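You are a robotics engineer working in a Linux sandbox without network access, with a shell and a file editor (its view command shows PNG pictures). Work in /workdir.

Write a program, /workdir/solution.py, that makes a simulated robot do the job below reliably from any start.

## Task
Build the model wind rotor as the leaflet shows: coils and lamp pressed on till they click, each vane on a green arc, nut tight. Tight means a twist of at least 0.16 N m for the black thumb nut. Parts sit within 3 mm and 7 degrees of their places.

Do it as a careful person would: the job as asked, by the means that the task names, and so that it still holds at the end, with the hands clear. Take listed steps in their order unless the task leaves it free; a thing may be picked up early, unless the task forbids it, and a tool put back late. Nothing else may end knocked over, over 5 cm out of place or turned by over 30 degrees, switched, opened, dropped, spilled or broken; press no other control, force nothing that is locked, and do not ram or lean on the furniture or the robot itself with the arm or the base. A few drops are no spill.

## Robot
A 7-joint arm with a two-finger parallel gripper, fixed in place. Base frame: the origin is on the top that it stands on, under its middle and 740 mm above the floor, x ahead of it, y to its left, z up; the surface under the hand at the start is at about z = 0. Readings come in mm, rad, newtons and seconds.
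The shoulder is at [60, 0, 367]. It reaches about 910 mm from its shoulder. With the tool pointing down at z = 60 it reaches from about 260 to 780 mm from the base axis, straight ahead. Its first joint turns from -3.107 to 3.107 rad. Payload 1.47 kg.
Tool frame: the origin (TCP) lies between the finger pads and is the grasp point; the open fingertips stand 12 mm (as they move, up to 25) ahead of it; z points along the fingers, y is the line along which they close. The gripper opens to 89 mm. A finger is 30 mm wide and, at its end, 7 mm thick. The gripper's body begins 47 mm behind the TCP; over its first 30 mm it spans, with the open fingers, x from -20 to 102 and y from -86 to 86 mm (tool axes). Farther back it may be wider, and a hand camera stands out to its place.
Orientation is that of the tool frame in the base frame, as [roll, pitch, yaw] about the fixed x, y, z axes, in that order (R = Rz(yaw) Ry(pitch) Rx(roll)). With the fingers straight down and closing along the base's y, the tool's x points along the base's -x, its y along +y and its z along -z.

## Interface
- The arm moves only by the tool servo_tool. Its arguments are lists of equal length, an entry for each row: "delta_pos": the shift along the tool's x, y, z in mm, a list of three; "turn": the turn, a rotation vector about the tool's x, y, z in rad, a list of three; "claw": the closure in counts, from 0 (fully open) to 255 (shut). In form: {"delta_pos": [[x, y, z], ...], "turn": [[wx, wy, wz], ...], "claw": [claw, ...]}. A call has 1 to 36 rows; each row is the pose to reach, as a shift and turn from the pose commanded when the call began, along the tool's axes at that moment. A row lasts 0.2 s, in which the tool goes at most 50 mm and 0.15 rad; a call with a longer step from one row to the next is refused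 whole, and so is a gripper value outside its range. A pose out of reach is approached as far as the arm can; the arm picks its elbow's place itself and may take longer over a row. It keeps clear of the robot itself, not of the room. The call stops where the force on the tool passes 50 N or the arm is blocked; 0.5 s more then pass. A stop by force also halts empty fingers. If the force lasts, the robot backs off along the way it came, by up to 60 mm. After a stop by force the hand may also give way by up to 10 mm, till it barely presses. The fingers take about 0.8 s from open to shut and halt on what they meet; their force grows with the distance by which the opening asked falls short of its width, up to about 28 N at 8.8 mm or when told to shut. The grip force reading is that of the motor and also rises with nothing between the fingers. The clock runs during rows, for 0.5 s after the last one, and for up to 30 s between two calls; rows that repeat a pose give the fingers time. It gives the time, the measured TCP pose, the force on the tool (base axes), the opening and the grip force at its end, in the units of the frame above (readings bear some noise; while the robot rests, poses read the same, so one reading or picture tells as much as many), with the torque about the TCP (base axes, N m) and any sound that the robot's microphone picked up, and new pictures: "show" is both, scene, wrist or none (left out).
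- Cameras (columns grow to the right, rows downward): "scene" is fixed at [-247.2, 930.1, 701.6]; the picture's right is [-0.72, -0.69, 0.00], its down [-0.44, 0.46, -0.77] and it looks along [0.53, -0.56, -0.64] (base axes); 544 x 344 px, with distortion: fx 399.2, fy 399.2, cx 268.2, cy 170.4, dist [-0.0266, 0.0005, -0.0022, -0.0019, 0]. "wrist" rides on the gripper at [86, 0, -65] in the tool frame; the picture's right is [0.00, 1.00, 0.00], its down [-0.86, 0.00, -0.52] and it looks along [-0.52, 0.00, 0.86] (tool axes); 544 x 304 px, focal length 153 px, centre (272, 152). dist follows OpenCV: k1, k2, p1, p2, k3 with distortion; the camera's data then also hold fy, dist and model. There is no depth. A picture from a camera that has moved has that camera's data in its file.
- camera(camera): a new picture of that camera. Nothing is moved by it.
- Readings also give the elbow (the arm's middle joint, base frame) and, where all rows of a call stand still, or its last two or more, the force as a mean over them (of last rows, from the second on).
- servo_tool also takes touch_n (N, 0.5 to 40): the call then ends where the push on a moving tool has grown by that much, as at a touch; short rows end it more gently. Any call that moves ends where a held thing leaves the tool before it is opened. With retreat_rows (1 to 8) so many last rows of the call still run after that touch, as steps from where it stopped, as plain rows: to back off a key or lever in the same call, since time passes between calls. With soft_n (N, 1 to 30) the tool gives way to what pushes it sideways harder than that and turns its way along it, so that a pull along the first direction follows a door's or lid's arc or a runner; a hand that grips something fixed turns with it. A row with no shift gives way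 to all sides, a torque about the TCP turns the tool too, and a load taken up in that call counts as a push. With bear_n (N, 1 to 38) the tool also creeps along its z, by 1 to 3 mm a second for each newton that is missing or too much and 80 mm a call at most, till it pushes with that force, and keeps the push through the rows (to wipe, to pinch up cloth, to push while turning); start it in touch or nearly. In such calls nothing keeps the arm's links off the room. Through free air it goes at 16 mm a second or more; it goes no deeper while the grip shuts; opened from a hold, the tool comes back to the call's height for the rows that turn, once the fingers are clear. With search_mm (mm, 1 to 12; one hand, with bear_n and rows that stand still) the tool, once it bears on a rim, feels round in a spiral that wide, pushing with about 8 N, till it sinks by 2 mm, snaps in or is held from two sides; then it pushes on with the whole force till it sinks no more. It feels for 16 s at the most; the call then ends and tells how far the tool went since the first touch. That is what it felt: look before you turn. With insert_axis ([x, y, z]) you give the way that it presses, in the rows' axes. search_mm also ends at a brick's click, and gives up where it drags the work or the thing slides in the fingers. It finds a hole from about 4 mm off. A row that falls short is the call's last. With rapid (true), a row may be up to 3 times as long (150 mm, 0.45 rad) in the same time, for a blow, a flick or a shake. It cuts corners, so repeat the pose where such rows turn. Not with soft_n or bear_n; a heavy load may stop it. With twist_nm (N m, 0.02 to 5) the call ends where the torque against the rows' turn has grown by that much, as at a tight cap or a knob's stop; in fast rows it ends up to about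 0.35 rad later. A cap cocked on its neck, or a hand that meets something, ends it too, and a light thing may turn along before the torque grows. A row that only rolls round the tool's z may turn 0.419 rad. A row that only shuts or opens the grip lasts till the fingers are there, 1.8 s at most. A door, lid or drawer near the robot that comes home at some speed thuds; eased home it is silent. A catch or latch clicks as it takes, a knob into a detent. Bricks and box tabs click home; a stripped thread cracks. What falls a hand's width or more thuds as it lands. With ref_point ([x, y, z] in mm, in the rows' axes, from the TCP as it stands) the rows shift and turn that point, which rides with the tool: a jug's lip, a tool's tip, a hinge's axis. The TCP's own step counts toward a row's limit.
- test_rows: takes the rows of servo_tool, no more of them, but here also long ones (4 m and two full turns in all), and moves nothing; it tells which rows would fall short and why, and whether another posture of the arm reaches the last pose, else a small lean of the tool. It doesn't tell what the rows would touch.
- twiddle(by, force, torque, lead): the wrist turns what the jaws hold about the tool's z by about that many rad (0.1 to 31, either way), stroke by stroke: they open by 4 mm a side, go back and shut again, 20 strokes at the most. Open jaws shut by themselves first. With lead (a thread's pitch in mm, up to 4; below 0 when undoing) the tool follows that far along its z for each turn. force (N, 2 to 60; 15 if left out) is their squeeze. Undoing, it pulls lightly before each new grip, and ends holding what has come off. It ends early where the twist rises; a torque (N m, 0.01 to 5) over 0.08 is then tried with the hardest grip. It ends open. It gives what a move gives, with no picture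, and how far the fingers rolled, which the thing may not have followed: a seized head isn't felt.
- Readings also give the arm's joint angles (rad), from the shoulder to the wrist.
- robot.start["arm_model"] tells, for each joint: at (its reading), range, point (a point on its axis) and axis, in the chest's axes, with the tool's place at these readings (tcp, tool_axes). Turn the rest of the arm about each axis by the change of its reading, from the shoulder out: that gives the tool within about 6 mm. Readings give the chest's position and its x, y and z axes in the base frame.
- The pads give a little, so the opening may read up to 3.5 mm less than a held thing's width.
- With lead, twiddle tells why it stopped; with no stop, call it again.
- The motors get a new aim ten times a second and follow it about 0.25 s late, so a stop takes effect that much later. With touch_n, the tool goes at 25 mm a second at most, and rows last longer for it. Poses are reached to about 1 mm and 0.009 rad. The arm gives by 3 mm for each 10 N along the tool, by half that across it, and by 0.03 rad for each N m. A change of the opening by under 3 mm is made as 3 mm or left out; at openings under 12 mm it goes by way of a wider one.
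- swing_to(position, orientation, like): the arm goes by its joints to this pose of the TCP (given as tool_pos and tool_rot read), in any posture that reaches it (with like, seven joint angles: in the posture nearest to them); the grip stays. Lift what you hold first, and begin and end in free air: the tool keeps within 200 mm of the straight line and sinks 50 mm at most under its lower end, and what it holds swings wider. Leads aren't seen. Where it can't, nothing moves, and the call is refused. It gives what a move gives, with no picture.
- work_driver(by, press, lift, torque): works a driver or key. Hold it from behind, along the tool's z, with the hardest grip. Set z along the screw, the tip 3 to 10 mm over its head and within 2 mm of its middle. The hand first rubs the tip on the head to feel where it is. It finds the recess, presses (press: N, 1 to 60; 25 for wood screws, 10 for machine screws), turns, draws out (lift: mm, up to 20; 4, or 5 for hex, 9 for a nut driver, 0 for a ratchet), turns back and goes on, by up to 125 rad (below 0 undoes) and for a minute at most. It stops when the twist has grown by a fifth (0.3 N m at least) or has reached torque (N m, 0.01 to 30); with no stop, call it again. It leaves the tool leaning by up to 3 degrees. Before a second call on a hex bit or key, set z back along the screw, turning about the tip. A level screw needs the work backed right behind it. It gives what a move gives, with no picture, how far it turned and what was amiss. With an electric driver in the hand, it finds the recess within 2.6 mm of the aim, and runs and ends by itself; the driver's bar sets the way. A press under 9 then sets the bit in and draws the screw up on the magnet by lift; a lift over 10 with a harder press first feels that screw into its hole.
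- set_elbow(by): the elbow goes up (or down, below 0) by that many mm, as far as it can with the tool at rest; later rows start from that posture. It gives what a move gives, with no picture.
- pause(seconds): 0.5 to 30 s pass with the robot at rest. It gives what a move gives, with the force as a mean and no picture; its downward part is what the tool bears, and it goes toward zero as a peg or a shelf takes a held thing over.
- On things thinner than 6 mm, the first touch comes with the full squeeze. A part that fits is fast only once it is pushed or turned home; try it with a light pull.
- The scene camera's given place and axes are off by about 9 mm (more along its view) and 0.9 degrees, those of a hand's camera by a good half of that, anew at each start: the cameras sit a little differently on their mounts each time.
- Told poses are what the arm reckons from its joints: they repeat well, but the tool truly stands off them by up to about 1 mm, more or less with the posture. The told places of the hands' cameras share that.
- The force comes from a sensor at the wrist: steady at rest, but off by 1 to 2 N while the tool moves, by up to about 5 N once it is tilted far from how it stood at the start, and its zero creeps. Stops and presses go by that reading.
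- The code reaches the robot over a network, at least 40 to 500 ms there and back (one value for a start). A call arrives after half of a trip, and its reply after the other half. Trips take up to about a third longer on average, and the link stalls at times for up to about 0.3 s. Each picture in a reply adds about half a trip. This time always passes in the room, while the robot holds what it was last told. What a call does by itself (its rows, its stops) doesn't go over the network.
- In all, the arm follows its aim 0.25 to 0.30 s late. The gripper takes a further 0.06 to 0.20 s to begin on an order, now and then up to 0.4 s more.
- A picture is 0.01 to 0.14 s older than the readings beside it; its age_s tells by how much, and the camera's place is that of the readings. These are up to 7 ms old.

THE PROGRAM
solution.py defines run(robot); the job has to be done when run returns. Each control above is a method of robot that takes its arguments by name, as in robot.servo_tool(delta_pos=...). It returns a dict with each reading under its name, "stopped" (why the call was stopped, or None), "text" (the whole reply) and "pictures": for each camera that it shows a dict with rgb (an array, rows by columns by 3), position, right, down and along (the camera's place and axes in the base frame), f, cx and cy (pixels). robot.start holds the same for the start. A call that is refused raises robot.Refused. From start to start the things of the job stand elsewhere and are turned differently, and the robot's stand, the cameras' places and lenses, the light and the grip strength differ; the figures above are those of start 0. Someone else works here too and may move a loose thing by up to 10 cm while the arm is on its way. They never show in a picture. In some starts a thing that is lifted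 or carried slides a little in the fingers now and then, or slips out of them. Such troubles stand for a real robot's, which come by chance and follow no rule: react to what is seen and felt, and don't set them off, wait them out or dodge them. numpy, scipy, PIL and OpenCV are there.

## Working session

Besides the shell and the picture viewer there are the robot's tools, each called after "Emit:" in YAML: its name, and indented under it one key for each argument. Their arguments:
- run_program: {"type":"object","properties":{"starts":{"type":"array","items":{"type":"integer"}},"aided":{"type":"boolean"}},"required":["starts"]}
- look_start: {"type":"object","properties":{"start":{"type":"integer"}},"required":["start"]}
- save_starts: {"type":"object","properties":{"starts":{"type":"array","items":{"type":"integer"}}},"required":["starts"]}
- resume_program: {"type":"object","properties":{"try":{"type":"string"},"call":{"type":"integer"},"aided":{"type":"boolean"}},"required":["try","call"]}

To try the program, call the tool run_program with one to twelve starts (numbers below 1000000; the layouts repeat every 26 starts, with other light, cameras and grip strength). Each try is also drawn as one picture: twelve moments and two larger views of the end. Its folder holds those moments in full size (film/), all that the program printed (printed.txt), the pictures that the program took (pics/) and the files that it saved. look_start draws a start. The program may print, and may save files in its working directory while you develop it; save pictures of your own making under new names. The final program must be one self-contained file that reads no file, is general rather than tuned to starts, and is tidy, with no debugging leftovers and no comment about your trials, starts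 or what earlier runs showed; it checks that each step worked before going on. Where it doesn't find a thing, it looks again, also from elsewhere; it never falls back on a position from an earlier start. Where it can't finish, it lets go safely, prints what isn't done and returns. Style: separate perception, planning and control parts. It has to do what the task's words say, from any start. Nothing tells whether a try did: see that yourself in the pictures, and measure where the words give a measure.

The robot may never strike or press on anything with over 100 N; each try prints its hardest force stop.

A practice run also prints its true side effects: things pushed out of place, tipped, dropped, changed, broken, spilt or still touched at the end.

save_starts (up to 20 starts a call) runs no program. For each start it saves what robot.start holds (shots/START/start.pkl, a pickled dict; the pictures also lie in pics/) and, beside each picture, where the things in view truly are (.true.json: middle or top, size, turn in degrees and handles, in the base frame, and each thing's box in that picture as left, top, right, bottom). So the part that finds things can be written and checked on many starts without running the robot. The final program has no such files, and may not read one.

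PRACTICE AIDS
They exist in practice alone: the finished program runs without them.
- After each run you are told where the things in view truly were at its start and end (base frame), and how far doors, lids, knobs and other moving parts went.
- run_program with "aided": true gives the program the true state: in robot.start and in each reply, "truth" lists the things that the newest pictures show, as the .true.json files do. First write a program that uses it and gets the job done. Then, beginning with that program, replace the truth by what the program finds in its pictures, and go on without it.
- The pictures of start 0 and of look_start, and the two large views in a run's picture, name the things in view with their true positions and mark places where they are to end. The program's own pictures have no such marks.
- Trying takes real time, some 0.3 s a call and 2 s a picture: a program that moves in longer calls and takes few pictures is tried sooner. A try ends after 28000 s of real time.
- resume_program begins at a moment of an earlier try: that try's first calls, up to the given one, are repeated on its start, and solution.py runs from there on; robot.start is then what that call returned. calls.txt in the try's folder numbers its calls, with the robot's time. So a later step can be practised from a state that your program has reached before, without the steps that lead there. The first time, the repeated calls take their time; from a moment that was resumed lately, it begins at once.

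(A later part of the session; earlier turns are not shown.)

```bash
cd /workdir && cat src/c_perception.py && cat src/c_search.py
```

```text
# ======================================================================================
# Perception: pictures, and the fit of a model's edges to them
# ======================================================================================

# How far a pose may give, along and about the base's x, y and z.
FLAT = np.array([30, 30, 0.01, 1e-4, 1e-4, 0.5])
LEVEL = np.array([30, 30, 10, 1e-4, 1e-4, 0.5])
FREE = np.array([30, 30, 10, 0.5, 0.5, 0.5])


def sample(image, uv):
    flat = np.zeros((-(-uv.size // 2048) * 1024 + 1024, 2), np.float32)
    flat[:uv.size // 2] = uv.reshape(-1, 2)
    values = cv2.remap(image, flat.reshape(-1, 1024, 2), None, cv2.INTER_CUBIC, borderMode=cv2.BORDER_REPLICATE)
    return values.reshape(len(flat), -1)[:uv.size // 2].reshape(uv.shape[:-1] + image.shape[2:])


TONES = "green", "red", "yellow", "wood", "white", "slate", "dark", "spot", "ground"


def ramp(values, zero, one):
    return ((values - zero) / (one - zero)).clip(0, 1)


def tones_of(rgb, white):
    """For each pixel, how well it fits each of the TONES."""
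    logs = np.log((cv2.GaussianBlur(rgb, (0, 0), 0.6) + 4) / (white + 4)).astype(np.float32)
    light, red, blue = np.log(np.exp(logs).mean(-1)), logs[..., 0] - logs[..., 1], logs[..., 2] - logs[..., 1]
    purple, warm = red + blue, red - blue
    usual = cv2.medianBlur((200 + 60 * light).clip(0, 255).astype(np.uint8), 31)
    lighter = light - (usual.astype(np.float32) - 200) / 60
    grey = ramp(purple, -0.07, -0.01) * ramp(purple, 0.35, 0.2) * ramp(abs(warm), 0.4, 0.25)
    return np.dstack([ramp(red, -0.25, -0.45) * ramp(purple, -0.2, -0.35),
                      ramp(purple, 0.25, 0.5) * ramp(red, 0.3, 0.5),
                      ramp(blue, -0.33, -0.55) * ramp(purple, -0.17, -0.35),
                      ramp(warm, 0.1, 0.28) * ramp(warm, 0.8, 0.6) * ramp(abs(purple + 0.08), 0.25, 0.15) * ramp(light, -1.4, -1),
                      ramp(light, -0.6, -0.35) * ramp(abs(warm), 0.25, 0.12) * ramp(abs(purple), 0.14, 0.05),
                      grey * ramp(warm, -0.05, -0.13) * ramp(light, -1.5, -1.1) * ramp(light, -0.2, -0.45),
                      grey * ramp(light, -0.6, -0.95),
                      ramp(abs(lighter), 0.08, 0.3),
                      ramp(purple, 0.01, -0.04) * ramp(purple, -0.35, -0.2) * ramp(light, -1.7, -1.3)])


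def told_pose(picture):
    axes = np.column_stack([picture[key] for key in ("right", "down", "along")])
    return make_pose(picture["position"], Rotation.from_matrix(axes).as_matrix())


class Camera:
    """The hand camera: its told place on the tool, how it truly sits off that, and its white."""

    def __init__(self, picture, tool):
        self.mount, self.error = inverse(tool) @ told_pose(picture), np.zeros(6)
        self.white = np.full(3, 200.0)


class View:
    """One picture of the hand camera."""

    def __init__(self, camera, picture, opening):
        self.camera, self.hand, self.told = camera, hand_shape(round(opening), False), told_pose(picture)
        self.tool = self.told @ inverse(camera.mount)
        self.rgb, self.toned = picture["rgb"].astype(np.float32), None
        self.focal, self.centre = picture["f"], np.array([picture["cx"], picture["cy"]]) - 0.5

    @property
    def pose(self):
        return self.told @ make_pose(self.camera.error[:3], rotation(self.camera.error[3:]))

    @property
    def eye(self):
        return place_of(self.pose)

    def project(self, points):
        local = carry(inverse(self.pose), points)
        return local[..., :2] / local[..., 2:].clip(1e-3) * self.focal + self.centre

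    def shows(self, points, others=()):
        """Which points lie in the picture, hidden neither by the hand nor by the other things."""
        seen = np.all(np.abs(self.project(points) - self.centre) < self.centre - 3, 1)
        for thing, skin in [(Thing(self.hand, self.tool), -1.5)] + [(thing, -0.5) for thing in others]:
            into = inverse(thing.pose)
            if seen.any():
                seen[seen] = ~thing.shape.hides(carry(into, points[seen]), carry(into, self.eye), skin)
        return seen

    @property
    def tones(self):
        if self.toned is None or self.toned[0] is not self.camera.white:
            self.toned = self.camera.white, tones_of(self.rgb, self.camera.white)
        return self.toned[1]

    def outline(self, thing, others=()):
        """The thing's edge points in sight: their places, their outward ways in the picture, their cues."""
        eye = carry(inverse(thing.pose), self.eye)
        pieces = [edge.seen_from(eye) for edge in thing.shape.edges]
        cues = np.repeat([edge.cue for edge in thing.shape.edges], [len(piece) for piece in pieces])
        local = np.concatenate(pieces)
        points, (tangents, outward) = carry(thing.pose, local[:, 0]), (local[:, 1:] @ thing.pose[:3, :3].T).swapaxes(0, 1)
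        uv = self.project(points)
        normals = unit(self.project(points + 0.1 * tangents) - uv)[:, ::-1] * [1, -1]
        normals *= np.sign(((self.project(points + 0.1 * outward) - uv) * normals).sum(1))[:, None]
        seen = ~thing.shape.hides(local[:, 0], eye) & self.shows(points, others)
        if GREEN in cues:
            rays = unit(local[:, 0] - eye)
            beside = unit(np.cross(rays, local[:, 1]))
            beside *= np.sign((beside * local[:, 2]).sum(1))[:, None]
            seen &= ~thing.shape.hides(eye + 3 * (local[:, 0] + 0.7 * beside - eye), eye, 0)
        return points[seen], normals[seen], cues[seen]

    def nearest_edges(self, points, normals, cues, reach):
        """For each point, how many pixels outward the best edge within reach lies, and its strength."""
        offsets = np.arange(-reach - 0.75, reach + 0.76, 0.25)
        uv = self.project(points)[:, None] + normals[:, None] * offsets[:, None]
        sideways = (normals[:, ::-1] * [0.6, -0.6])[:, None]
        profile = sum(sample(self.rgb, uv + k * sideways) for k in (-1, 0, 1)) / 3
        strength = edge_strength(profile[:, :-4], profile[:, 4:], cues[:, None])
        before, here, after = strength[:, :-2], strength[:, 1:-1], strength[:, 2:]
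        offsets = offsets[3:-3] + 0.125 * (before - after) / np.minimum(before - 2 * here + after, -1e-6)
        peaks = here * ((here >= before) & (here >= after))
        best = np.arange(len(points)), (peaks / (1 + (offsets / reach) ** 2)).argmax(1)
        return offsets[best].clip(-reach, reach), peaks[best].clip(0, 1)


def edge_strength(inner, outer, cues):
    """About 1 where the colours on the two sides make a clear edge of the cue's kind."""
    step = (outer - inner) / (6 + 0.06 * (outer + inner).mean(-1, keepdims=True))
    return np.choose(cues, [norm(step) / 1.7, step.mean(-1), -step.mean(-1), step @ [1.2, -0.9, 0]])


def fit(things, views, give, reaches=(3, 2, 1.5), others=(), calibrate=False):
    """Moves the things, and if asked the camera's error, till the edges lie on those of the views."""
    camera = views[0].camera
    stiffness = 1 / np.concatenate([np.tile(give, len(things)), [6] * 3 + [0.012] * 3]) ** 2
    moved = np.concatenate([np.zeros(6 * len(things)), camera.error * calibrate])
    for reach in reaches:
        rows, misses, trust = [], [], []
        for (k, thing), view in itertools.product(enumerate(things), views):
            points, normals, cues = view.outline(thing, others)
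            offsets, strength = view.nearest_edges(points, normals, cues, reach)
            axes, rays = view.pose[:3, :3], carry(inverse(view.pose), points)
            slope = np.column_stack([normals, -(normals * rays[:, :2]).sum(1) / rays[:, 2]]) * view.focal / rays[:, 2:]
            row = np.zeros((len(points), len(moved)))
            row[:, 6 * k:6 * k + 6] = np.hstack([slope @ axes.T, np.cross(points - thing.middle, slope @ axes.T)])
            row[:, -6:] = -np.hstack([slope, np.cross(rays, slope)]) * calibrate
            rows.append(row), misses.append(offsets), trust.append(strength ** 2)
        rows, misses, trust = map(np.concatenate, (rows, misses, trust))
        step = np.zeros(len(moved))
        for spread in reach * np.array([1, 0.5, 0.35, 0.3]):
            weighted = rows.T * trust / (1 + ((misses - rows @ step) / spread) ** 2) ** 2
            step = np.linalg.solve(weighted @ rows + np.diag(stiffness), weighted @ misses - stiffness * moved)
        moved += step
        camera.error += step[-6:]
        for thing, change in zip(things, step.reshape(-1, 6)):
            thing.pose = shifted(turned(thing.pose, change[3:], thing.middle), change[:3])


def agreement(thing, view, others=()):
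    """The share of the thing's edges in sight that the picture bears out."""
    points, normals, cues = view.outline(thing, others)
    offsets, strength = view.nearest_edges(points, normals, cues, 1.5)
    return (strength * np.exp(-(offsets / 0.8) ** 2)).sum() / (len(points) + 3)


# ======================================================================================
# Perception: finding things in a chart of the table
# ======================================================================================

def band(inner, outer, x0=0.0):
    return lambda x, y: (np.hypot(x - x0, y) >= inner) & (np.hypot(x - x0, y) < outer)


def patch(half_x, y0, y1):
    return lambda x, y: (abs(x) < half_x) & (y > y0) & (y < y1)


def border(half_x, half_y, inner, outer):
    return lambda x, y: abs(np.maximum(abs(x) - half_x, abs(y) - half_y) - (inner + outer) / 2) < (outer - inner) / 2


class Pattern:
    """How a thing looks from above at height z: regions that have a tone and regions that lack one."""

    def __init__(self, z, size, period, has, lacks):
        self.z, self.size, self.has, self.lacks = z, size, has, lacks
        self.cell = 2 if size < 35 else 4 if size < 100 else 8
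        self.yaws = np.arange(0, period, min(0.4, 1.5 * self.cell / size)) if period else [0.0]

    def kernel(self, region, yaw):
        count = math.ceil(self.size / self.cell) * 2 + 1
        x, y = np.meshgrid(*[(shares(3 * count) - 0.5) * count * self.cell] * 2)
        inside = region(x * math.cos(yaw) + y * math.sin(yaw), y * math.cos(yaw) - x * math.sin(yaw))
        return (inside.reshape(count, 3, count, 3).sum((1, 3)) / inside.sum()).astype(np.float32)


class Chart:
    """The tones of the table from above, merged from several views, in cells of 2 mm."""

    def __init__(self, views, low, high, screens=()):
        self.views, self.screens, self.layers = views, screens, {}
        self.low = np.array(low[:2], float)
        self.counts = np.ceil((np.array(high[:2]) - self.low) / 8).astype(int) * 4

    def grid(self, z, cell):
        x, y = (self.low[k] + (np.arange(self.counts[k] * 2 // cell) + 0.5) * cell for k in (0, 1))
        return np.stack(np.broadcast_arrays(x[None], y[:, None], z), -1)

    def layer(self, z):
        if z not in self.layers:
            coarse, fine = self.grid(z, 8), self.grid(z, 2)
            total, weights = np.zeros(fine.shape[:2] + (len(TONES),), np.float32), np.full(fine.shape[:2], 1e-9)
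            for view in self.views:
                steep = unit(view.eye - coarse)[..., 2]
                seen = steep > 0.4
                seen[seen] = view.shows(coarse[seen], self.screens)
                weight = cv2.resize(ndimage.binary_erosion(seen, border_value=1) * steep ** (6 if z < 40 else 1), None, fx=4, fy=4)
                used = weight > 0
                uv = view.project(fine[used])
                total[used] += np.hstack([sample(some, uv) for some in np.dsplit(view.tones, 3)]) * weight[used, None]
                weights += weight
            self.layers[z] = (total / weights[..., None]).clip(0, 1).astype(np.float32)
        return self.layers[z]

    def find(self, pattern, count, known=()):
        """The likeliest places of the pattern outside the known things, as (score, flat pose)."""
        grid, maps, found = self.grid(0, pattern.cell), {}, []
        free = np.ones(grid.shape[:2], np.uint8)
        for thing in known:
            corners = (carry(thing.pose, thing.shape.points)[:, :2] - self.low) / pattern.cell
            cv2.fillConvexPoly(free, cv2.convexHull(corners.astype(np.int32)), 0)
        for tone, _ in pattern.has + pattern.lacks:
            layer = self.layer(pattern.z)[..., TONES.index(tone)]
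            maps[tone] = cv2.resize(layer, free.shape[::-1], interpolation=cv2.INTER_AREA) * free
        kernels = [[(tone, pattern.kernel(region, yaw)) for tone, region in pattern.has + pattern.lacks]
                   for yaw in pattern.yaws]
        for turn in range(count):
            if turn == 0 or pattern.cell > 2:
                means = np.array([[cv2.filter2D(maps[tone], -1, kernel, borderType=cv2.BORDER_CONSTANT)
                                   for tone, kernel in row] for row in kernels])
                scores = means[:, :len(pattern.has)].prod(1) * (1 - means[:, len(pattern.has):]).prod(1)
            scores *= free
            k, row, column = np.unravel_index(scores.argmax(), scores.shape)
            found.append((scores.max(), flat_pose(grid[row, column], pattern.yaws[k])))
            local = carry(inverse(found[-1][1]), grid)
            free[norm(local) < 18] = 0
            tone, region = pattern.has[0]
            maps[tone][ndimage.binary_dilation(region(local[..., 0], local[..., 1]), iterations=2)] *= 0.3
        return [(score, pose) for score, pose in found if score > 0.04]


def board_pattern(bare):
    return Pattern(12, 235, math.pi, [("wood", border(135, 155, -18, -2))] + [("wood", border(135, 155, -bare, -2))] * 2,
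                   [("wood", border(135, 155, 2, 18))] * 2)


def round_pattern(z, inner, outer, *tones):
    around = band(outer + 3, outer * 1.2 + 7)
    return Pattern(z, outer * 1.2 + 7, 0, [(tone, band(inner, outer - 1)) for tone in tones] + [("ground", around)],
                   [(tones[0], around)])


LEAFLET_PATTERN = Pattern(12, 260, 2 * math.pi,
                          [("white", patch(200, 50, 150)), ("white", patch(211, 0, 14)), ("ground", patch(211, -24, -2)),
                           ("ground", lambda x, y: patch(245, 0, 24)(x, y) & (abs(x) > 215))], [])
LYING_LAMP = Pattern(21, 26, 2 * math.pi, [("yellow", band(0, 8, 7)), ("white", band(0, 8, -9))],
                     [("yellow", band(20, 26)), ("white", band(20, 26))])
LYING_VANE = Pattern(21, 62, math.pi, [("green", patch(42, -19, 19))] * 2, [("green", border(43, 21, 4, 12))])
LYING_RING = Pattern(12, 30, 0, [("ground", band(20, 30)), ("spot", band(0, 12))], [("wood", band(0, 9))])
LYING_TUBE = Pattern(12, 48, math.pi, [("spot", patch(34, -8, 8)), ("ground", border(36, 9, 4, 12))], [("ground", patch(34, -4, 4))])
DARK_RING, YELLOW_RING = round_pattern(21, 0, 13.5, "dark", "spot"), round_pattern(21, 0, 11, "yellow")
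PATTERNS = {GREEN_PLATE: round_pattern(12, 0, 72, "green"), WHITE_PLATE: round_pattern(12, 20, 72, "white"),
            DISC: Pattern(12, 70, 0, [("dark", band(0, 26)), ("dark", band(45, 52)), ("ground", band(55, 68))], [("ground", band(0, 50))]),
            BASE: Pattern(21, 150, math.pi, [("slate", border(100, 75, -30, -2)), ("ground", border(100, 75, 3, 18))], []),
            COLLAR: round_pattern(12, 4, 11, "red"), TUBE: round_pattern(75, 0, 9, "spot"),
            COIL: DARK_RING, NUT: DARK_RING, BEARING: YELLOW_RING, LAMP: YELLOW_RING,
            VANE_BOARD: board_pattern(135), DISC_BOARD: board_pattern(18), LEAFLET: LEAFLET_PATTERN}
LYING_PATTERNS = {VANE: LYING_VANE, LAMP: LYING_LAMP, COIL: LYING_RING, BEARING: LYING_RING, TUBE: LYING_TUBE}

# Turns about a shape's own axis that a pattern cannot tell apart.
QUARTER = np.arange(0, 90, 15) * DEG
LOOKALIKE_TURNS = {BASE: (0, math.pi), VANE_BOARD: (0, math.pi), VANE: np.arange(8) * math.pi / 4,
                   GREEN_PLATE: QUARTER, WHITE_PLATE: QUARTER, DISC: QUARTER}


def best_views(thing, views, screens, count=3):
    points = carry(thing.pose, thing.shape.points[::1 + len(thing.shape.points) // 30])
    points = points[points[:, 2] < 100]
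    worth = [view.shows(points, screens).mean() ** 2 / norm(view.eye - points.mean(0)) ** 2 for view in views]
    return [views[k] for k in np.argsort(worth)[::-1][:count] if worth[k] >= 0.25 * max(worth)]


def credit(thing, views, others=()):
    """How well the views bear the thing out, from 0 to 1."""
    score = np.mean([agreement(thing, view, others) for view in views])
    if thing.shape is VANE:
        points = carry(thing.pose, VANE.middle + (VANE.points[::5] - VANE.middle) * 0.85)
        green = [sample(view.tones[..., 0], view.project(points[view.shows(points, others)])) for view in views]
        score *= np.concatenate(green + [[0]]).clip(0, 1).mean() ** 2
    return score


def settle(shape, poses, views, give, others=(), reach=4):
    """Fits the shape from each of the poses and their lookalikes, and returns the best (credit, thing)."""
    trials = [Thing(shape, turned(pose, pose[:3, 2] * turn, carry(pose, shape.middle)))
              for pose in poses for turn in LOOKALIKE_TURNS.get(shape, [0])]
    for thing in trials:
        fit([thing], views, give, np.geomspace(reach, 2, 4), others)
    best = max(trials, key=lambda thing: credit(thing, views, others))
    fit([best], views, give, (2, 1.5), others)
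    return credit(best, views, others), best


def search(chart, scene, shapes, lying=False):
    """Finds things of these shapes, which share a pattern, as far as they are there."""
    pattern = (LYING_PATTERNS if lying else PATTERNS)[shapes[0]]
    boards = scene.all(VANE_BOARD, DISC_BOARD)
    known = [thing for thing in scene.things if thing is not scene.table and thing not in boards]
    spare = 0 if pattern is LYING_VANE else {2: 4, 4: 2, 8: 1}[pattern.cell]
    table = []
    for likeness, spot in chart.find(pattern, len(shapes) + spare, boards if shapes[0] in (VANE_BOARD, DISC_BOARD) else known):
        if pattern.cell < 8:
            spot = shifted(spot, EZ * scene.floor(place_of(spot)))
            likeness /= 1 + (min([apart(board.middle, place_of(spot)) for board in boards] or [0]) / 450) ** 4
        row = {}
        for shape in set(shapes):
            poses = [spot]
            if lying:
                rest = make_pose(EZ * (shape.bounds.high - shape.middle)[1], axes_from(EX, EY)) @ make_pose(-shape.middle)
                poses = [spot @ spin(EZ * k * math.pi / 6) @ rest for k in range(6 if len(pattern.yaws) == 1 else 1)]
            elif shape is LEAFLET:
                poses = [spot @ make_pose(EX * x) for x in range(-75, 76, 15)]
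            views = best_views(Thing(shape, poses[0]), chart.views, chart.screens)
            score, thing = settle(shape, poses, views, FREE if lying else FLAT, chart.screens)
            row[shape] = score * likeness ** 0.5, thing
        table.append([row[shape] for shape in shapes])
    scores = np.array([[score for score, _ in row] for row in table]).reshape(-1, len(shapes))
    chosen = [table[i][j] for i, j in zip(*linear_sum_assignment(scores, maximize=True))]
    DBG.found = sorted(scores.max(1), reverse=True)  #DBG
    return [thing for score, thing in chosen if score > 0.1]


def take_white(views, screens):
    """Sets the camera's white by the white plate, which is the brightest big disc on a darker ground."""
    grid = Chart(views, *WORKSPACE).grid(12, 8)
    colours = np.zeros(grid.shape)
    nearest = np.full(grid.shape[:2], math.inf)
    for view in views:
        closer = (apart(grid, view.eye) < nearest) & view.shows(grid.reshape(-1, 3), screens).reshape(nearest.shape)
        colours[closer], nearest[closer] = sample(view.rgb, view.project(grid[closer])), apart(grid[closer], view.eye)
    pattern, light = Pattern(12, 100, 0, [], []), colours.min(-1)
    inside, around = (pattern.kernel(region, 0) > 0 for region in (band(24, 66), band(78, 94)))
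    score = ndimage.percentile_filter(light, 25, footprint=inside) - ndimage.percentile_filter(light, 75, footprint=around)
    plate = apart(grid, grid[np.unravel_index(score.argmax(), score.shape)]) < 62
    views[0].camera.white = np.median(colours[plate], 0)


def take_stock(views, scene, wanted):
    """Adds to the scene what it lacks of the wanted shapes, as far as the views show it."""
    chart = None
    for shapes, lying in SEARCH_ORDER:
        lacking = [shape for shape in shapes for _ in range(wanted.count(shape) - len(scene.all(shape)))]
        if lacking:
            if chart is None or chart.screens != scene.all(STAND, LEAFLET):
                chart = Chart(views, *WORKSPACE, scene.all(STAND, LEAFLET))
            scene.things += search(chart, scene, lacking, lying)
            DBG.stock.append((shapes[0].name[:3], [int(100 * x) for x in DBG.found]))  #DBG


WORKSPACE = (-400, -850), (950, 850)
SEARCH_ORDER = [((LEAFLET,), False), ((VANE_BOARD, DISC_BOARD), False), ((BASE,), False), ((GREEN_PLATE,), False), ((WHITE_PLATE,), False),
                ((DISC,), False), ((VANE,), True), ((LAMP,), True), ((LAMP, BEARING), False), ((COIL, NUT), False),
                ((COLLAR,), False), ((TUBE,), False), ((COIL, BEARING), True), ((TUBE,), True)]
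```

```bash
cd /workdir && cat src/d_planning.py && cat src/e_control.py && cat dev/x8.py
```

```text
# ======================================================================================
# Planning: the arm's postures, free room and routes
# ======================================================================================

SHOULDER = np.array([60.0, 0.0, 367.0])
UPPER_ARM, FOREARM, WRIST = np.array([[52.5, 0, 293], [-77.5, 0, 342.5], [-76, 0, 247]])
LOWEST_JOINTS = np.array([-2.9, -1.5, -1, 0.62, -1.5, -1.55, -2.92])
HIGHEST_JOINTS = np.array([2.9, 1.9, 1, 3.155, 1.5, 2.95, 2.92])
ARM_RADIUS, CEILING, ROUTE_MARGIN = 58.0, 310.0, 22.0


def arm_chain(joints):
    """The elbow, the wrist and the tool's pose at these joint angles."""
    turns = [rotation(axis * angle) for axis, angle in zip((EZ, EY, EZ, EY, EZ, EY, EZ), joints)]
    upper = turns[0] @ turns[1] @ turns[2]
    fore = upper @ turns[3]
    last = fore @ turns[4] @ turns[5]
    elbow = SHOULDER + upper @ UPPER_ARM
    wrist = elbow + fore @ FOREARM
    return elbow, wrist, make_pose(wrist + last @ WRIST, last @ turns[6] * [-1, -1, 1])


def posture(pose):
    """The joint angles, elbow up and wrist unflipped, that give the tool this pose; else None."""
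    x, y, z, tcp = pose[:3].T
    roll = np.linspace(-math.pi, math.pi, 121)
    offset = np.outer(np.cos(roll), x) - np.outer(np.sin(roll), y)
    wrist = tcp - WRIST[2] * z + WRIST[0] * offset - SHOULDER
    upper, fore, span = norm(UPPER_ARM), norm(FOREARM), norm(wrist)
    swing, slope = np.arctan2(wrist[:, 1], wrist[:, 0]), np.arccos(wrist[:, 2] / span)
    at_shoulder = np.arccos(((upper ** 2 + span ** 2 - fore ** 2) / (2 * upper * span)).clip(-1, 1))
    at_wrist = np.arccos(((fore ** 2 + span ** 2 - upper ** 2) / (2 * fore * span)).clip(-1, 1))
    lift = slope - at_shoulder - math.atan2(UPPER_ARM[0], UPPER_ARM[2])
    pitch = slope + at_wrist - math.atan2(FOREARM[0], FOREARM[2])
    along = heading(swing) * np.sin(pitch)[:, None] + np.outer(np.cos(pitch), EZ)
    side, hinge = heading(swing + math.pi / 2), np.cross(offset, z)
    twist = np.arctan2((hinge * np.cross(along, side)).sum(1), (hinge * side).sum(1))
    bend = np.arctan2((offset * along).sum(1), along @ z)
    joints = np.column_stack([swing, lift, 0 * roll, pitch - lift, twist, bend, roll])
    misfit = (along * hinge).sum(1)
    roots = np.flatnonzero(misfit[:-1] * misfit[1:] <= 0)
    if not len(roots):
        return None
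    k = roots[np.abs(twist[roots]).argmin()]
    found = joints[k] + (joints[k + 1] - joints[k]) * misfit[k] / (misfit[k] - misfit[k + 1] + 1e-15)
    return found if np.all((found > LOWEST_JOINTS) & (found < HIGHEST_JOINTS)) else None


def strain(joints):
    """How awkward a posture is: 0 at ease, about 1 near a limit."""
    return (joints[4] / 1.3) ** 4 + (joints[6] / 2.9) ** 8 + max(0, 1.1 - joints[3]) + max(0, joints[3] - 2.95) * 4


class Scene:
    """What is known to stand on the table."""

    def __init__(self):
        self.table, self.stand = Thing(TABLE, np.eye(4)), Thing(STAND, np.eye(4))
        self.things = [self.table, self.stand]

    def all(self, *shapes):
        return [thing for thing in self.things if thing.shape in shapes]

    def floor(self, point):
        boards = self.all(VANE_BOARD, DISC_BOARD)
        return BOARD_TOP * any(b.shape.bounds.distance(carry(inverse(b.pose), at_height(point, 3))) < 0 for b in boards)

    def room(self, body, limit, ignore=()):
        for thing in self.things:
            if limit > 0 and thing not in ignore:
                limit = body.gap(thing, limit)
        return limit

    def clearance(self, pose, opening, load=None, limit=30.0, ignore=()):
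        """The free room round the hand, the arm and a load, which is a thing posed in the tool's frame."""
        joints = posture(pose)
        if joints is None:
            return -math.inf
        limit = self.room(Thing(hand_shape(round(opening)), pose), limit, ignore)
        if load:
            limit = self.room(Thing(load.shape, pose @ load.pose), limit, ignore)
        elbow, wrist, _ = arm_chain(joints)
        bones = np.concatenate([np.linspace(elbow, wrist, 8), np.linspace(wrist, carry(pose, -WRIST[2] * EZ), 3)])
        tall = [thing for thing in self.things if thing.shape.height > 100]
        return min([limit] + [t.shape.distance(carry(inverse(t.pose), bones), 90) - ARM_RADIUS for t in tall])

    def is_free(self, poses, opening, load, margin, ignore=()):
        return all(self.clearance(pose, opening, load, margin, ignore) >= margin for pose in poses)

    def ascents(self, pose, opening, load):
        """The poses straight above this one to which the hand is free to rise."""
        margin = min(5.0, self.clearance(pose, opening, load) - 1)
        found = [pose]
        while found[-1][2, 3] < CEILING - 5:
            above = shifted(found[-1], EZ * min(45, CEILING - found[-1][2, 3]))
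            if not self.is_free(steps(found[-1], above, 23, 1), opening, load, max(margin, 0.1)):
                break
            found.append(above)
        return [pose for pose in found if self.clearance(pose, opening, load, ROUTE_MARGIN) >= ROUTE_MARGIN]

    def routes(self, start, goal, opening, load=None):
        """Ways that rise, cross over by the joints and sink; the lowest come first."""
        pairs = itertools.product(self.ascents(start, opening, load), self.ascents(goal, opening, load))
        for up, down in sorted(pairs, key=lambda pair: pair[0][2, 3] ** 2 + pair[1][2, 3] ** 2):
            first, last = posture(up), posture(down)
            joints = np.linspace(first, last, 2 + int(norm((last - first) * [1.5, 1.5, 1, 1, 1, 1, 0.6]) / 0.11))
            across = [arm_chain(angles)[2] for angles in joints[1:-1]]
            if self.is_free(across, opening, load, ROUTE_MARGIN):
                yield [up] + across + [down, goal]


# ======================================================================================
# Control
# ======================================================================================

class Setback(Exception):
    """A step did not work as planned."""


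class Arm:
    """Turns poses in the base frame into the robot's rows, and keeps its latest readings."""

    def __init__(self, robot):
        self.robot, self.claw, self.sounds = robot, 0, []
        self.read(robot.start)
        self.aim = self.pose
        if self.opening < 85: self.claw = 255 if robot.start["gripper_force"] > 10 else round(255 * (1 - self.opening / 90))  #DBG

    def read(self, reply):
        self.pose = make_pose(reply["tool_pos"], Rotation.from_euler("xyz", reply["tool_rot"]).as_matrix())
        self.force, self.torque = np.array(reply["ft_force"], float), np.array(reply["torque"], float)
        self.opening, self.joints = reply["opening"], np.array(reply["joint angles"])
        self.reply = reply
        self.sounds += [row for row in reply.get("text", "").splitlines() if row.startswith("heard")]
        DBG.reply(reply)  #DBG

    def act(self, control, **arguments):
        """Runs one of the robot's controls that leave the tool where they end."""
        self.read(getattr(self.robot, control)(**arguments))
        self.aim = self.pose

    def rows(self, poses):
        local = [inverse(self.aim) @ pose for pose in poses]
        return dict(delta_pos=[place_of(pose).tolist() for pose in local], turn=[rotvec(pose).tolist() for pose in local],
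                    claw=[self.claw] * len(poses))

    def reaches(self, poses):
        return "would fall short" not in self.robot.test_rows(**self.rows(poses[::-1][::1 + len(poses) // 36][::-1]))

    def send(self, poses, **options):
        """Makes one call and tells whether its rows ran to their end."""
        self.read(self.robot.servo_tool(**self.rows(poses), **options))
        done = not self.reply["stopped"] and "out of reach" not in self.reply["text"]
        if not done or "bear_n" in options or "soft_n" in options:
            self.aim = self.pose
        else:
            self.aim = blend(poses[-1], self.pose, 0.2 if norm(self.force) < 4 else 0)
        return done

    def follow(self, poses, speed=200.0, **options):
        """Goes through the poses and tells whether the tool got to the last."""
        rows = []
        for pose in poses:
            last = rows[-1] if rows else self.aim
            if pose is poses[-1] or max(np.divide(difference(last, pose), (1.5, 0.01))) > 1:
                rows += steps(last, pose, speed * 0.2, 0.12)
        while rows:
            count = len(list(itertools.takewhile(lambda row: difference(self.aim, row)[1] < 2.2, rows[:36])))
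            if not self.send(rows[:count], **options):
                return False
            rows = rows[count:]
        return True

    def move(self, pose, speed=100.0):
        if not self.follow([pose], speed):
            raise Setback("the arm was stopped on its way")

    def feel(self, pose, force=4.0, speed=25.0, **options):
        """Moves slowly, ending at a touch; tells whether the tool got there untouched."""
        return self.follow([pose], speed, touch_n=force, **options)

    def open_to(self, opening):
        claw = int(np.clip(round(255 * (1 - opening / 90)), 0, 255))
        if claw != self.claw:
            self.claw = claw
            self.send([self.aim])

    def swing(self, pose):
        angles = Rotation.from_matrix(pose[:3, :3]).as_euler("xyz")
        self.act("swing_to", position=place_of(pose).tolist(), orientation=angles.tolist(), like=posture(pose).tolist())
        if self.reply["stopped"]:
            raise Setback("the arm was stopped on its way")
        self.aim = pose

    def cross(self, poses):
        """Goes along the poses by the joints, which also brings the elbow back up."""
        for piece in np.array_split(poses, 1 + len(poses) // 14):
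            try:
                self.swing(piece[-1])
            except self.robot.Refused:
                DBG.say('swing refused', self.joints, posture(piece[-1]))  #DBG
                if not self.follow(list(piece)):
                    raise Setback("the arm was stopped on its way")

    def picture(self):
        reply = self.robot.camera(camera="wrist")
        DBG.picture(self, reply)  #DBG
        return reply["pictures"]["wrist"]

def tool_down(position, camera_side, lean=0.0):
    side = heading(camera_side)
    return make_pose(position, axes_from(-side * math.sin(lean) - EZ * math.cos(lean), side))

ERR = []
def travel(arm, scene, goal):
    for route in itertools.islice(scene.routes(arm.aim, goal, arm.opening), 1):
        try:
            if route[0] is not arm.aim: arm.move(route[0], 200)
            arm.cross(route[1:-1])
            if route[-2] is not goal:
                if not arm.reaches([goal]): print('not reached', posture(goal)); return False
                arm.move(goal, 150)
        except Setback as e: print(e); return False
        ERR.append(np.r_[arm.joints - posture(goal), place_of(arm.pose) - place_of(goal), rotvec(arm.pose @ inverse(goal)) / DEG])
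        return True
    print('no route', goal[:3, 3]); return False

def look(arm, scene, at, height, n, offset=45):
    out = azimuth(at - SHOULDER); c = []
    for a in np.arange(-150, 151, 30) * DEG:
        for lean in (0, 15 * DEG, 30 * DEG, -20 * DEG):
            T = tool_down(at + EZ * height - heading(out + a) * offset, out + a)
            T = turned(T, heading(out - math.pi / 2) * lean, at)
            q = posture(T)
            if q is not None: c.append((strain(q) + abs(lean) * 3, a, T))
    done = []
    for k in range(n):
        for s, a, T in sorted(c, key=lambda c: c[0] + .3 * abs(posture(c[2])[6] - arm.joints[6])):
            if all(abs(wrap(a - b)) > 80 * DEG for b in done) and scene.clearance(T, 89) > 24 and travel(arm, scene, T):
                done.append(a); arm.picture(); break

def run(robot):
    arm = Arm(robot); scene = Scene()
    try:
        DBG.tag = 'start'; arm.picture()
        side = math.copysign(math.pi / 2, -arm.joints[6])
        def post(a, r=400, z=300, side=side): return tool_down(at_height(SHOULDER + heading(a) * r, z), a + side)
        a0 = azimuth(place_of(arm.pose) - SHOULDER)
        arm.swing(post(a0))
        DBG.tag = 'sweep'; seen = {}
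        for a in np.arange(100, -126, -25) * DEG:
            travel(arm, scene, post(a, 420 if a > 1.4 else 380, 290)); arm.picture()
            for t in DBG.truth: seen[t['name'], tuple(t['centre'])] = t
        shapes = dict(base=BASE, bearing=BEARING, disc=DISC, white=WHITE_PLATE, green=GREEN_PLATE, tube=TUBE)
        for t in seen.values():
            for k, s in shapes.items():
                if k in t['name']: scene.things.append(Thing(s, flat_pose(at_height(t['centre'], t['foot_top_z'][0]), t['yaw'] * DEG)))
        base = scene.all(BASE)[0]; g, w = [scene.all(s)[0].middle for s in (GREEN_PLATE, WHITE_PLATE)]
        room = round(azimuth(g - w) / (math.pi / 4)) * math.pi / 4
        scene.things.append(Thing(LEAFLET, flat_pose(place_of(base.pose) + heading(room) * 135, room - math.pi / 2)))
        DBG.tag = 'low'; c = np.mean([t['centre'] for t in seen.values() if 'vane' in t['name'] or 'coil' in t['name']], 0)
        for dx, dy in ((-100, -90), (-100, 90), (80, 90), (80, -90)):
            look(arm, scene, at_height(c + heading(room) * dx + heading(room + math.pi / 2) * dy, 10), 130, 1, 30)
            for t in DBG.truth: seen[t['name'], tuple(t['centre'])] = t
        for t in sorted(seen.values(), key=lambda t: azimuth(t['centre'] - SHOULDER)):
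            DBG.tag = t['name']; at = at_height(t['centre'], min(t['foot_top_z'][1], 80))
            if 'green' in t['name']: look(arm, scene, at, 50, 3); look(arm, scene, at, 110, 2, -20)
            elif 'base' in t['name']: look(arm, scene, at, 150, 3)
            else: look(arm, scene, at, 60, 2 if 'vane' in t['name'] or 'lamp' in t['name'] else 1)
    finally:
        DBG.save(); print(np.abs(ERR).max(0))
```

```bash
cd /workdir && cat dev/lib.py dev/truth.py dev/t5.py && cat dev/xlib.py dev/x7.py; ls runs | tail -15; ls runs/012_start26
```

```text
import pickle,sys,glob,time
sys.path.insert(0,'/workdir/dev')
_f=['a_geometry','dbg','b_parts']+sorted(g[13:-3] for g in glob.glob('/workdir/src/c*.py'))+['d_planning','e_control']+[g[13:-3] for g in glob.glob('/workdir/src/f*.py')]
for _n in _f: exec(compile(open(f'/workdir/src/{_n}.py').read(),f'/workdir/src/{_n}.py','exec'))
def load(run,s): return pickle.load(open(f'/workdir/runs/{run:03d}_start{s}/log.pkl','rb'))
def sheet(ims,n,name='a'):
    ims=list(ims)
    while len(ims)%n: ims.append(ims[0]*0)
    cv2.imwrite(f'/workdir/v/{name}.png',np.vstack([np.hstack(ims[i:i+n]) for i in range(0,len(ims),n)])[...,::-1])
def swivel(q):
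    e,w,T=arm_chain(q); a=unit(w-SHOULDER); up=unit(EZ-a*a[2]); e=e-SHOULDER
    return math.atan2(e@np.cross(a,up),e@up)
SETS=[(11,s) for s in (2,6,16,25)]+[(12,s) for s in (26,27,29,31,34,37,38,43)]
SH=dict(base=BASE,bearing=BEARING,magnet=DISC,white=WHITE_PLATE,green=GREEN_PLATE,tube=TUBE,collar=COLLAR,coil=COIL,nut=NUT,lamp=LAMP); SH['rotor vane']=VANE; SH['vane board']=VANE_BOARD
def shape_of(name):
    for k,s in SH.items():
        if k in name: return s
def getviews(run,s):
    L=load(run,s); cam=Camera(L[0],L[0]['pose']); V=[]
    for i,l in enumerate(L):
        v=View(cam,l,l['opening']); v.tag=l['tag']; v.truth=l['truth']; v.i=i; V.append(v)
    return cam,V
def truths(V):
    T={}
    for v in V:
        for t in v.truth or []: T.setdefault((t['name'],tuple(t['centre'])),t)
    return list(T.values())
def flat_thing(t): return Thing(shape_of(t['name']),flat_pose(at_height(t['centre'],t['foot_top_z'][0]),t['yaw']*DEG))
def crop(v,thing,size=200,label='',dots=True,pad=5,others=(),gamma=.7):
    u=v.project(carry(thing.pose,thing.shape.points)); lo,hi=u.min(0).clip(0,544)-pad,u.max(0).clip(0,[544,304])+pad; c=(lo+hi)/2; s=size/(hi-lo).max()
    im=cv2.warpAffine(v.rgb,np.array([[s,0,size/2-s*c[0]],[0,s,size/2-s*c[1]]]),(size,size),flags=cv2.INTER_CUBIC)
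    im=(255*(im.clip(0,255)/255.)**gamma).astype('u1')
    if dots:
        for p in v.project(v.outline(thing,others)[0]):
            x,y=np.round((p-c)*s+size/2).astype(int)
            if 0<=x<size and 0<=y<size: im[y:y+1+(size>250),x:x+1+(size>250)]=(255,0,255)
    cv2.putText(im,label,(2,12),0,.4,(255,255,0)); return im
import json,glob,numpy as np
def truth(s):
    out=[]
    for f in sorted(glob.glob(f'/workdir/shots/{s%26}/pics/*.true.json')):
        d=json.load(open(f)); d=d['things'] if isinstance(d,dict) else d
        for t in d:
            if not any(t['name']==o['name'] and t['centre']==o['centre'] for o in out): out.append(t)
    return out
exec(open('/workdir/dev/lib.py').read())
from truth import truth
from multiprocessing import Pool
W=[LEAFLET,VANE_BOARD,DISC_BOARD,BASE,GREEN_PLATE,WHITE_PLATE,DISC,LAMP,BEARING,NUT,COLLAR,TUBE]+[VANE,COIL]*4
cal=pickle.load(open('/workdir/dev/cal.pkl','rb'))
def one(a):
    run,s=a; cam,V=getviews(run,s); T=truth(s)+truths(V); t0=time.time(); DBG.stock=[]
    sc=Scene(); sw=[v for v in V if v.tag in('sweep','start')]; take_white(sw,[sc.stand]); take_stock(sw,sc,W[:6])
    fit(sc.all(GREEN_PLATE,WHITE_PLATE,BASE),sw,FLAT,(6,5,4,3,2),sc.all(STAND,LEAFLET),calibrate=True); e=cam.error.copy(); cam.error=cal[s].copy()
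    sc=Scene(); DBG.stock=[]; take_stock(sw,sc,W); cam.error=e
    o='%d %.0fs cal %.1f '%(s,time.time()-t0,norm((cam.error-cal[s])[:3]))+' '.join(n+str(f).replace(' ','') for n,f in DBG.stock)+'\n    '
    for t in sc.things[2:]:
        tt=[x for x in T if shape_of(x['name']) is t.shape]
        if tt:
            x=min(tt,key=lambda x:norm(t.middle-x['centre'])); d=norm(t.middle-x['centre']); per={BASE:360,VANE:180,VANE_BOARD:360,GREEN_PLATE:90,WHITE_PLATE:90,DISC:90}.get(t.shape,.01)
            w=wrap(yaw_of(t.pose)/DEG-x['yaw'],per)
            if d>4.5 or abs(w)>4: o+=' %s %.0f/%.0f'%(t.shape.name,d,w)
        elif t.shape in(LEAFLET,VANE_BOARD,NUT): o+=' (%s %d,%d,%d)'%(t.shape.name[:6],*t.pose[:2,3],yaw_of(t.pose)/DEG)
    print(o,'MISSING' if len(sc.things)!=22 else '',flush=True)
    return s,(cam.white,[(t.shape.name,t.pose) for t in sc.things])
with Pool(2) as p: R=dict(p.map(one,SETS,1))
pickle.dump(R,open('/workdir/dev/stock.pkl','wb'))
import math, pickle, time
import numpy as np
import cv2
from scipy.spatial.transform import Rotation as Rot

def unit(v):
    v = np.asarray(v, float); return v / np.linalg.norm(v)
def rv(v): return Rot.from_rotvec(v).as_matrix()
def Rz(a): return rv([0, 0, a])
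def down(yaw=0.0):
    return Rz(yaw) @ np.diag([-1., 1, -1])
def frame(z, x):
    z = unit(z); x = np.asarray(x, float); x = unit(x - z * (x @ z)); return np.column_stack([x, np.cross(z, x), z])

class Arm:
    def __init__(s, robot):
        s.r = robot; s.claw = 0; s.log = []; s.take(robot.start)
        if s.last['opening'] < 85: s.claw = 255 if s.last['gripper_force'] > 10 else int(round((89 - s.last['opening']) / 89 * 255))
    def take(s, rep):
        s.last = rep
        if 'tool_pos' in rep:
            s.p = np.array(rep['tool_pos'], float); s.R = Rot.from_euler('xyz', rep['tool_rot']).as_matrix()
        return rep
    def go(s, p=None, R=None, claw=None, v=40., w=0.14, hold=0, **kw):
        p = s.p if p is None else np.asarray(p, float); R = s.R if R is None else R
        if claw is not None: s.claw = claw
        while True:
            d = s.R.T @ (p - s.p); t = Rot.from_matrix(s.R.T @ R).as_rotvec()
            n = max(1, int(math.ceil(max(np.linalg.norm(d) / v, np.linalg.norm(t) / w))))
            fr = [(i + 1) / n for i in range(n)] + [1.] * hold
            more = len(fr) > 36; fr = fr[:36]
            rep = s.take(s.r.servo_tool(delta_pos=[(d * f).tolist() for f in fr], turn=[(t * f).tolist() for f in fr], claw=[int(s.claw)] * len(fr), **kw))
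            if not more or rep['stopped']: break
        if rep['stopped'] and 'as was asked' not in rep['stopped']: print('STOP', rep['stopped'])
        return rep
    def snap(s, tag='', cam='wrist'):
        rep = s.r.camera(camera=cam)
        pic = dict(rep['pictures'][cam]); pic.update(tag=tag, p=s.p.copy(), R=s.R.copy(), q=s.last['joint angles'], opening=s.last['opening'], truth=rep.get('truth'), cam=cam)
        s.log.append(pic); return rep
    def save(s): pickle.dump(s.log, open('log.pkl', 'wb'))
    def say(s, tag=''):
        l = s.last; print(tag, 't', l['time'], 'p', l['tool_pos'], 'r', l['tool_rot'], 'F', l['ft_force'], 'T', l['torque'], 'o', l['opening'], 'g', l['gripper_force'], l['stopped'])

class Kin:
    def __init__(s, start):
        m = start['arm_model']; C = np.array(start['chest axes'], float).T; o = np.array(start['chest position'], float)
        s.at = np.array(m['at']); s.rng = np.array(m['range'])
        s.pt = np.array(m['point']) @ C.T + o; s.ax = np.array([unit(a) for a in m['axis']]) @ C.T
        s.tcp = C @ np.array(m['tcp']) + o
        s.R0 = Rot.from_matrix(C @ np.array(m['tool_axes']).T).as_matrix()
    def fk(s, q):
        R = np.eye(3); t = np.zeros(3); P = []; A = []
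        Rs = Rot.from_rotvec(s.ax * (np.asarray(q) - s.at)[:, None]).as_matrix()
        for i in range(7):
            P.append(R @ s.pt[i] + t); A.append(R @ s.ax[i])
            t = t + R @ (s.pt[i] - Rs[i] @ s.pt[i]); R = R @ Rs[i]
        return R @ s.tcp + t, R @ s.R0, np.array(P), np.array(A)
    def ik(s, p, R):
        w = np.asarray(p) - R[:, 2] * 250
        q = np.array([math.atan2(w[1], w[0] - 60), 0.2, 0, 2.2, 0, 1.0, 0.])
        idx = [0, 1, 3, 4, 5]
        for it in range(60):
            pp, RR, P, A = s.fk(q)
            e = np.r_[(p - pp) / 300, np.cross(RR[:, 2], R[:, 2])]
            if np.linalg.norm(e) < 1e-4: break
            z = RR[:, 2]
            J = np.hstack([np.cross(A, pp - P) / 300, A - np.outer(A @ z, z)]).T[:, idx]
            dq = np.linalg.solve(J.T @ J + 1e-4 * np.eye(5), J.T @ e)
            q[idx] += dq * min(1, 0.4 / np.abs(dq).max())
        else: return None
        q[6] = math.atan2(RR[:, 1] @ R[:, 0], RR[:, 0] @ R[:, 0])
        return q

def swing(a, p, R):
    q = a.kin.ik(np.asarray(p, float), R)
    if q is None: print('no ik', p); return False
    try:
        a.take(a.r.swing_to(position=list(map(float, p)), orientation=Rot.from_matrix(R).as_euler('xyz').tolist(), like=np.clip(q, a.kin.rng[:, 0], a.kin.rng[:, 1]).tolist()))
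    except a.r.Refused as e:
        print('refused', e); return False
    if a.last['stopped']: print('STOP', a.last['stopped'])
    return True
def pose(camaz, tilt=0.):
    """camera on side camaz (deg); tilt>0 leans the hand toward the camera's side."""
    c, t = math.radians(camaz), math.radians(tilt)
    h = np.array([math.cos(c), math.sin(c), 0])
    return frame(-h * math.sin(t) - np.array([0, 0, math.cos(t)]), h * math.cos(t) - np.array([0, 0, math.sin(t)]))
def things(rep, name): return [t for t in rep['truth'] if name in t['name']]
BASE = np.array([273.5, 132.05, 0]); BY = math.radians(-86.07); TOP = 22.
def tipz(op): return math.sqrt(55**2 - (op / 2 - 8.9)**2) - 29.5
def cl(op): return int(round(255 * (1 - op / 90)))
def hv(az): return np.array([math.cos(math.radians(az)), math.sin(math.radians(az)), 0])
Z = np.array([0, 0, 1.]); D = math.pi / 180
def gp(foot, az, tilt, d, h, width):
    R = pose(az, tilt)
    return np.array(foot, float) + hv(az) * d + Z * h - R @ [15, 0, tipz(width)], R
def extra(a):
    keys = ('time', 'tool_', 'ft_', 'torque', 'opening', 'gripper_f', 'joint', 'elbow', 'chest', 'mean f', 'stops so')
    return [l[:260] for l in a.last['text'].split('\n') if not l.startswith(keys) and 'as was asked' not in l] or ''
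def tell(a, tag, p): print(' ', tag, np.round(a.p - p, 1), a.last['ft_force'], a.last['opening'], extra(a))
def travel(a, p, R, z=260):
    if a.p[2] < z - 5: a.go([a.p[0], a.p[1], z])
    assert swing(a, [p[0], p[1], z], R)
def search(a, p, n=8, mm=4):
    a.take(a.r.servo_tool(delta_pos=[[0, 0, 0]] * 3, turn=[[0, 0, 0]] * 3, claw=[a.claw] * 3, bear_n=n, search_mm=mm, insert_axis=(a.R.T @ -Z).tolist())); tell(a, 'search', p)
def pick(a, p, R, width, tag, z=260, touch=False):
    print(tag, a.last['time'])
    travel(a, p, R, z); a.go(p + Z * 40, R, claw=cl(width + 12)); a.snap(tag + '_pre')
    if touch:
        if lower(a, p - Z * 3, R, 2.5): a.go(a.p + Z * .7)
    else: lower(a, p, R)
    a.go(claw=255); tell(a, 'grip', p); g = a.p.copy(), a.R.copy()
    a.go(p + Z * 40, R, v=15); a.snap(tag + '_held'); return g
def lower(a, p, R, n=4, v=5):
    a.go(p, R, v=v, touch_n=n); tell(a, 'low', p); return a.last['stopped']
def push(a, p):
    for i in range(7):
        a.take(a.r.servo_tool(delta_pos=[(a.R.T @ Z * -2).tolist()], turn=[[0, 0, 0]], claw=[255])); tell(a, 'push', p)
        if 'click' in a.last['text']: print({k: v for k, v in a.last.items() if 'click' in str(v) and k != 'text'}); break
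        if a.last['ft_force'][2] > 34: break
    a.go(a.p + Z * a.last['ft_force'][2] * .3)
def press(a, top, az, tilt):
    p, R = gp(top, az, tilt, 0 if tilt else 15, 0, 0)
    a.go(p + Z * 15, R, v=10); a.go(claw=255); lower(a, p - Z, R); push(a, p); a.go(p + Z * 25, R); a.snap('pressed')
def coil(a, foot, az0, k, az):
    pick(a, *gp(foot, az0, 20, 12, 2, 26), 26, 'coil')
    pin = BASE + Rz(BY + math.pi / 4 + k * math.pi / 2) @ [37.2, 0, TOP]
    p, R = gp(pin, az, 20, 12, 2, 26)
    travel(a, p, R); a.go(p + Z * 110, R); assert not lower(a, p + Z * 18, R, 6); a.snap('coil_over'); lower(a, p - Z * 2, R)
    if a.p[2] - p[2] > 8: search(a, p)
    if k != 1: push(a, p)
    a.go(claw=cl(34)); a.go(a.p + Z * 30); a.snap('coil_done')
    if k == 1: press(a, pin + Z * 18, az, 20)
def on_shaft(a, foot, az0, az, d, h, width, zend, tag, tilt=33):
    pick(a, *gp(foot, az0, tilt, d, h, width), width, tag)
    p, R = gp(BASE + Z * 185, az, tilt, d, h, width)
    travel(a, p, R, max(260, p[2] + 55)); a.go(p + Z * 15, R); a.go(p + Z * 6, R, v=5); a.snap(tag + '_over')
    if lower(a, p - Z * 12, R): search(a, p, 6)
    lower(a, p + Z * (zend + 25 - 185), R, 8); a.snap(tag + '_near')
    lower(a, p + Z * (zend - 185), R, 5); a.go(claw=cl(width + 8)); a.go(a.p + Z * 25, v=10); a.snap(tag + '_done'); a.go(a.p + hv(az) * 25 + Z * 15, v=10); a.go(a.p * [1, 1, 0] + Z * 235); a.snap(tag + '_high')
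    print([(t['name'], t['centre'], t['yaw'], t['tilt']) for t in a.log[-1]['truth'] if np.linalg.norm(t['centre'][:2] - BASE[:2]) < 20][1:])
def lamp(a):
    c = np.array([234.96, 265.8, 10.8]); up = Rz(158.3 * D) @ rv([0, 93.6 * D, 0]) @ Z
    F = frame(up, Z); p0, R0 = gp([0, 0, -16.5], 0, 35, 16, -4, 22)
    pick(a, c + F @ p0, F @ R0, 22, 'lamp')
    pin = BASE + Rz(BY) @ [80.6, -56.2, TOP]; p, R = gp(pin, -80, 35, 16, -4, 22)
    travel(a, p, R); a.go(p + Z * 90, R); assert not lower(a, p + Z * 18, R, 6); a.snap('lamp_over'); lower(a, p + Z * 4, R)
    if a.p[2] - p[2] > 9: search(a, p)
    a.go(claw=cl(32)); a.go(a.p + Z * 50, v=10); a.snap('lamp_done'); a.go(a.p + Z * 20, pose(-80, 0)); press(a, pin + Z * 33, -80, 0)
def vane(a, c, w, pp, q, k):
    V = Rz(w * D) @ rv([0, (90 + pp) * D, 0]) @ Rz(q * D); c = np.array(c)
    s = np.sign(V[2, 1]); along = V[:, 2]; n = rv(along * (-9 * D if k else 0)) @ V[:, 1] * s
    R = frame(along - n, along + n); p = c - along * 22 - n * (3 if k else 9) - R @ [-15, 0, tipz(43)]
    gp_, gR = pick(a, p, R, 43, 'vane', touch=bool(k))
    Rv, pv = gR.T @ V, gR.T @ (c - gp_)
    H = np.array([340.37, 505.7, 14.7])
    y = np.array([-s, 0, 0.]); W = np.column_stack([np.cross(y, -Z), y, -Z])
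    R = W @ Rv.T; p = H + Z * 43 - R @ pv
    travel(a, p, R, 200); a.go(p + Z * 30, R); lower(a, p + Z * 10, R); a.snap('vane_over'); lower(a, p - Z * 2, R, 3)
    if a.p[2] - p[2] > 2.5: search(a, p, 5)
    a.snap('vane_in'); a.go(claw=cl(55)); a.go(a.p + Z * 50, v=15); a.snap('vane_stood')
    print([(t['centre'], t['yaw'], t['tilt']) for t in things(a.log[-1], 'vane')])
    R = pose(90, 0); p = H + y * 5.25 + Z * (86 - 22 + 25)
    pick(a, p, R, 20, 'upvane', 200)
    wy = things(a.log[-1], 'white'); print(wy)
    Rv, pv = R.T @ W, R.T @ (H + Z * 43 - p)
    az = 4 + 90 * k; y = hv(az + 90); W = np.column_stack([np.cross(y, -Z), y, -Z])
    R = W @ Rv.T; p = BASE + hv(az) * 46 + Z * (57 + 43) - R @ pv
    if not swing(a, [p[0], p[1], 330], R) if a.go(a.p * [1, 1, 0] + Z * 330) else 0: return
    a.go(p + Z * 70, R); lower(a, p + Z * 10, R); a.snap('upvane_over'); lower(a, p - Z * 2, R, 3)
    if a.p[2] - p[2] > 2.5: search(a, p, 4)
    a.snap('upvane_in'); a.go(claw=cl(28)); a.go(a.p + Z * 40, v=10); a.snap('upvane_done')
    print([(t['centre'], t['yaw'], t['tilt']) for t in things(a.log[-1], 'vane') + things(a.log[-1], 'white')])

def near(a, names=None):
    print('   truth', [(t['name'][:9], t['centre'], t['yaw'], t['tilt']) for t in a.log[-1]['truth'] if np.linalg.norm(t['centre'][:2] - BASE[:2]) < 110][1:])
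def top_on(a, foot, az0, az, h, width, zend, tag, release=True):
    pick(a, *gp(foot, az0, 0, 15, h, width), width, tag)
    p, R = gp(BASE + Z * 185, az, 0, 15, h, width)
    travel(a, p, R, 290); a.go(p + Z * 25, R, v=20); lower(a, p + Z * 6, R); a.snap(tag + '_over')
    if not release: return p, R
    if lower(a, p - Z * 7, R): search(a, p, 5)
    if lower(a, p + Z * (zend - 185), R, 5): print('  short', a.p[2] - p[2] - zend + 185)
    a.snap(tag + '_near'); near(a)
    a.go(claw=cl(width + 10)); a.go(a.p + Z * 45, v=10); a.snap(tag + '_done'); near(a)
def run(robot):
    a = Arm(robot); a.kin = Kin(robot.start)
    try:
        r = robot.test_rows(delta_pos=[[0, 0, 100], [0, 900, 100]], turn=[[0, 0, 0]] * 2, claw=[0, 0]); print(r)
        r = robot.test_rows(delta_pos=[[0, 0, 100], [0, 50, 100]], turn=[[0, 0, 0], [0, 0, 1.]], claw=[0, 0]); print(r)
        lamp(a); near(a)
        on_shaft(a, [274.1, 559.4, 6], -30, 4, 14, 4, 22, TOP + 16, 'bearing')
        on_shaft(a, [287.35, -227.7, 6], -89.2, 4, 15, 10, 22, TOP + 21 - 3, 'disc')
        on_shaft(a, [209.1, -105.5, 6], .7, 4, 15, 7.5, 32, TOP + 29 - 3, 'white')
        on_shaft(a, [427.4, -250.4, 6], -80, 4, 16, 40, 18, TOP + 49 - 3, 'tube')
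        vane(a, [372.48, 433, 24.5], -61.9, -3.2, -66.5, 0)
    finally:
        a.save()
008_start10
009_start10
010_start10
011_start16
011_start2
011_start25
011_start6
012_start26
012_start27
012_start29
012_start31
012_start34
012_start37
012_start38
012_start43
calls.txt
film
film.png
log.pkl
pics
printed.txt
solution.py
```

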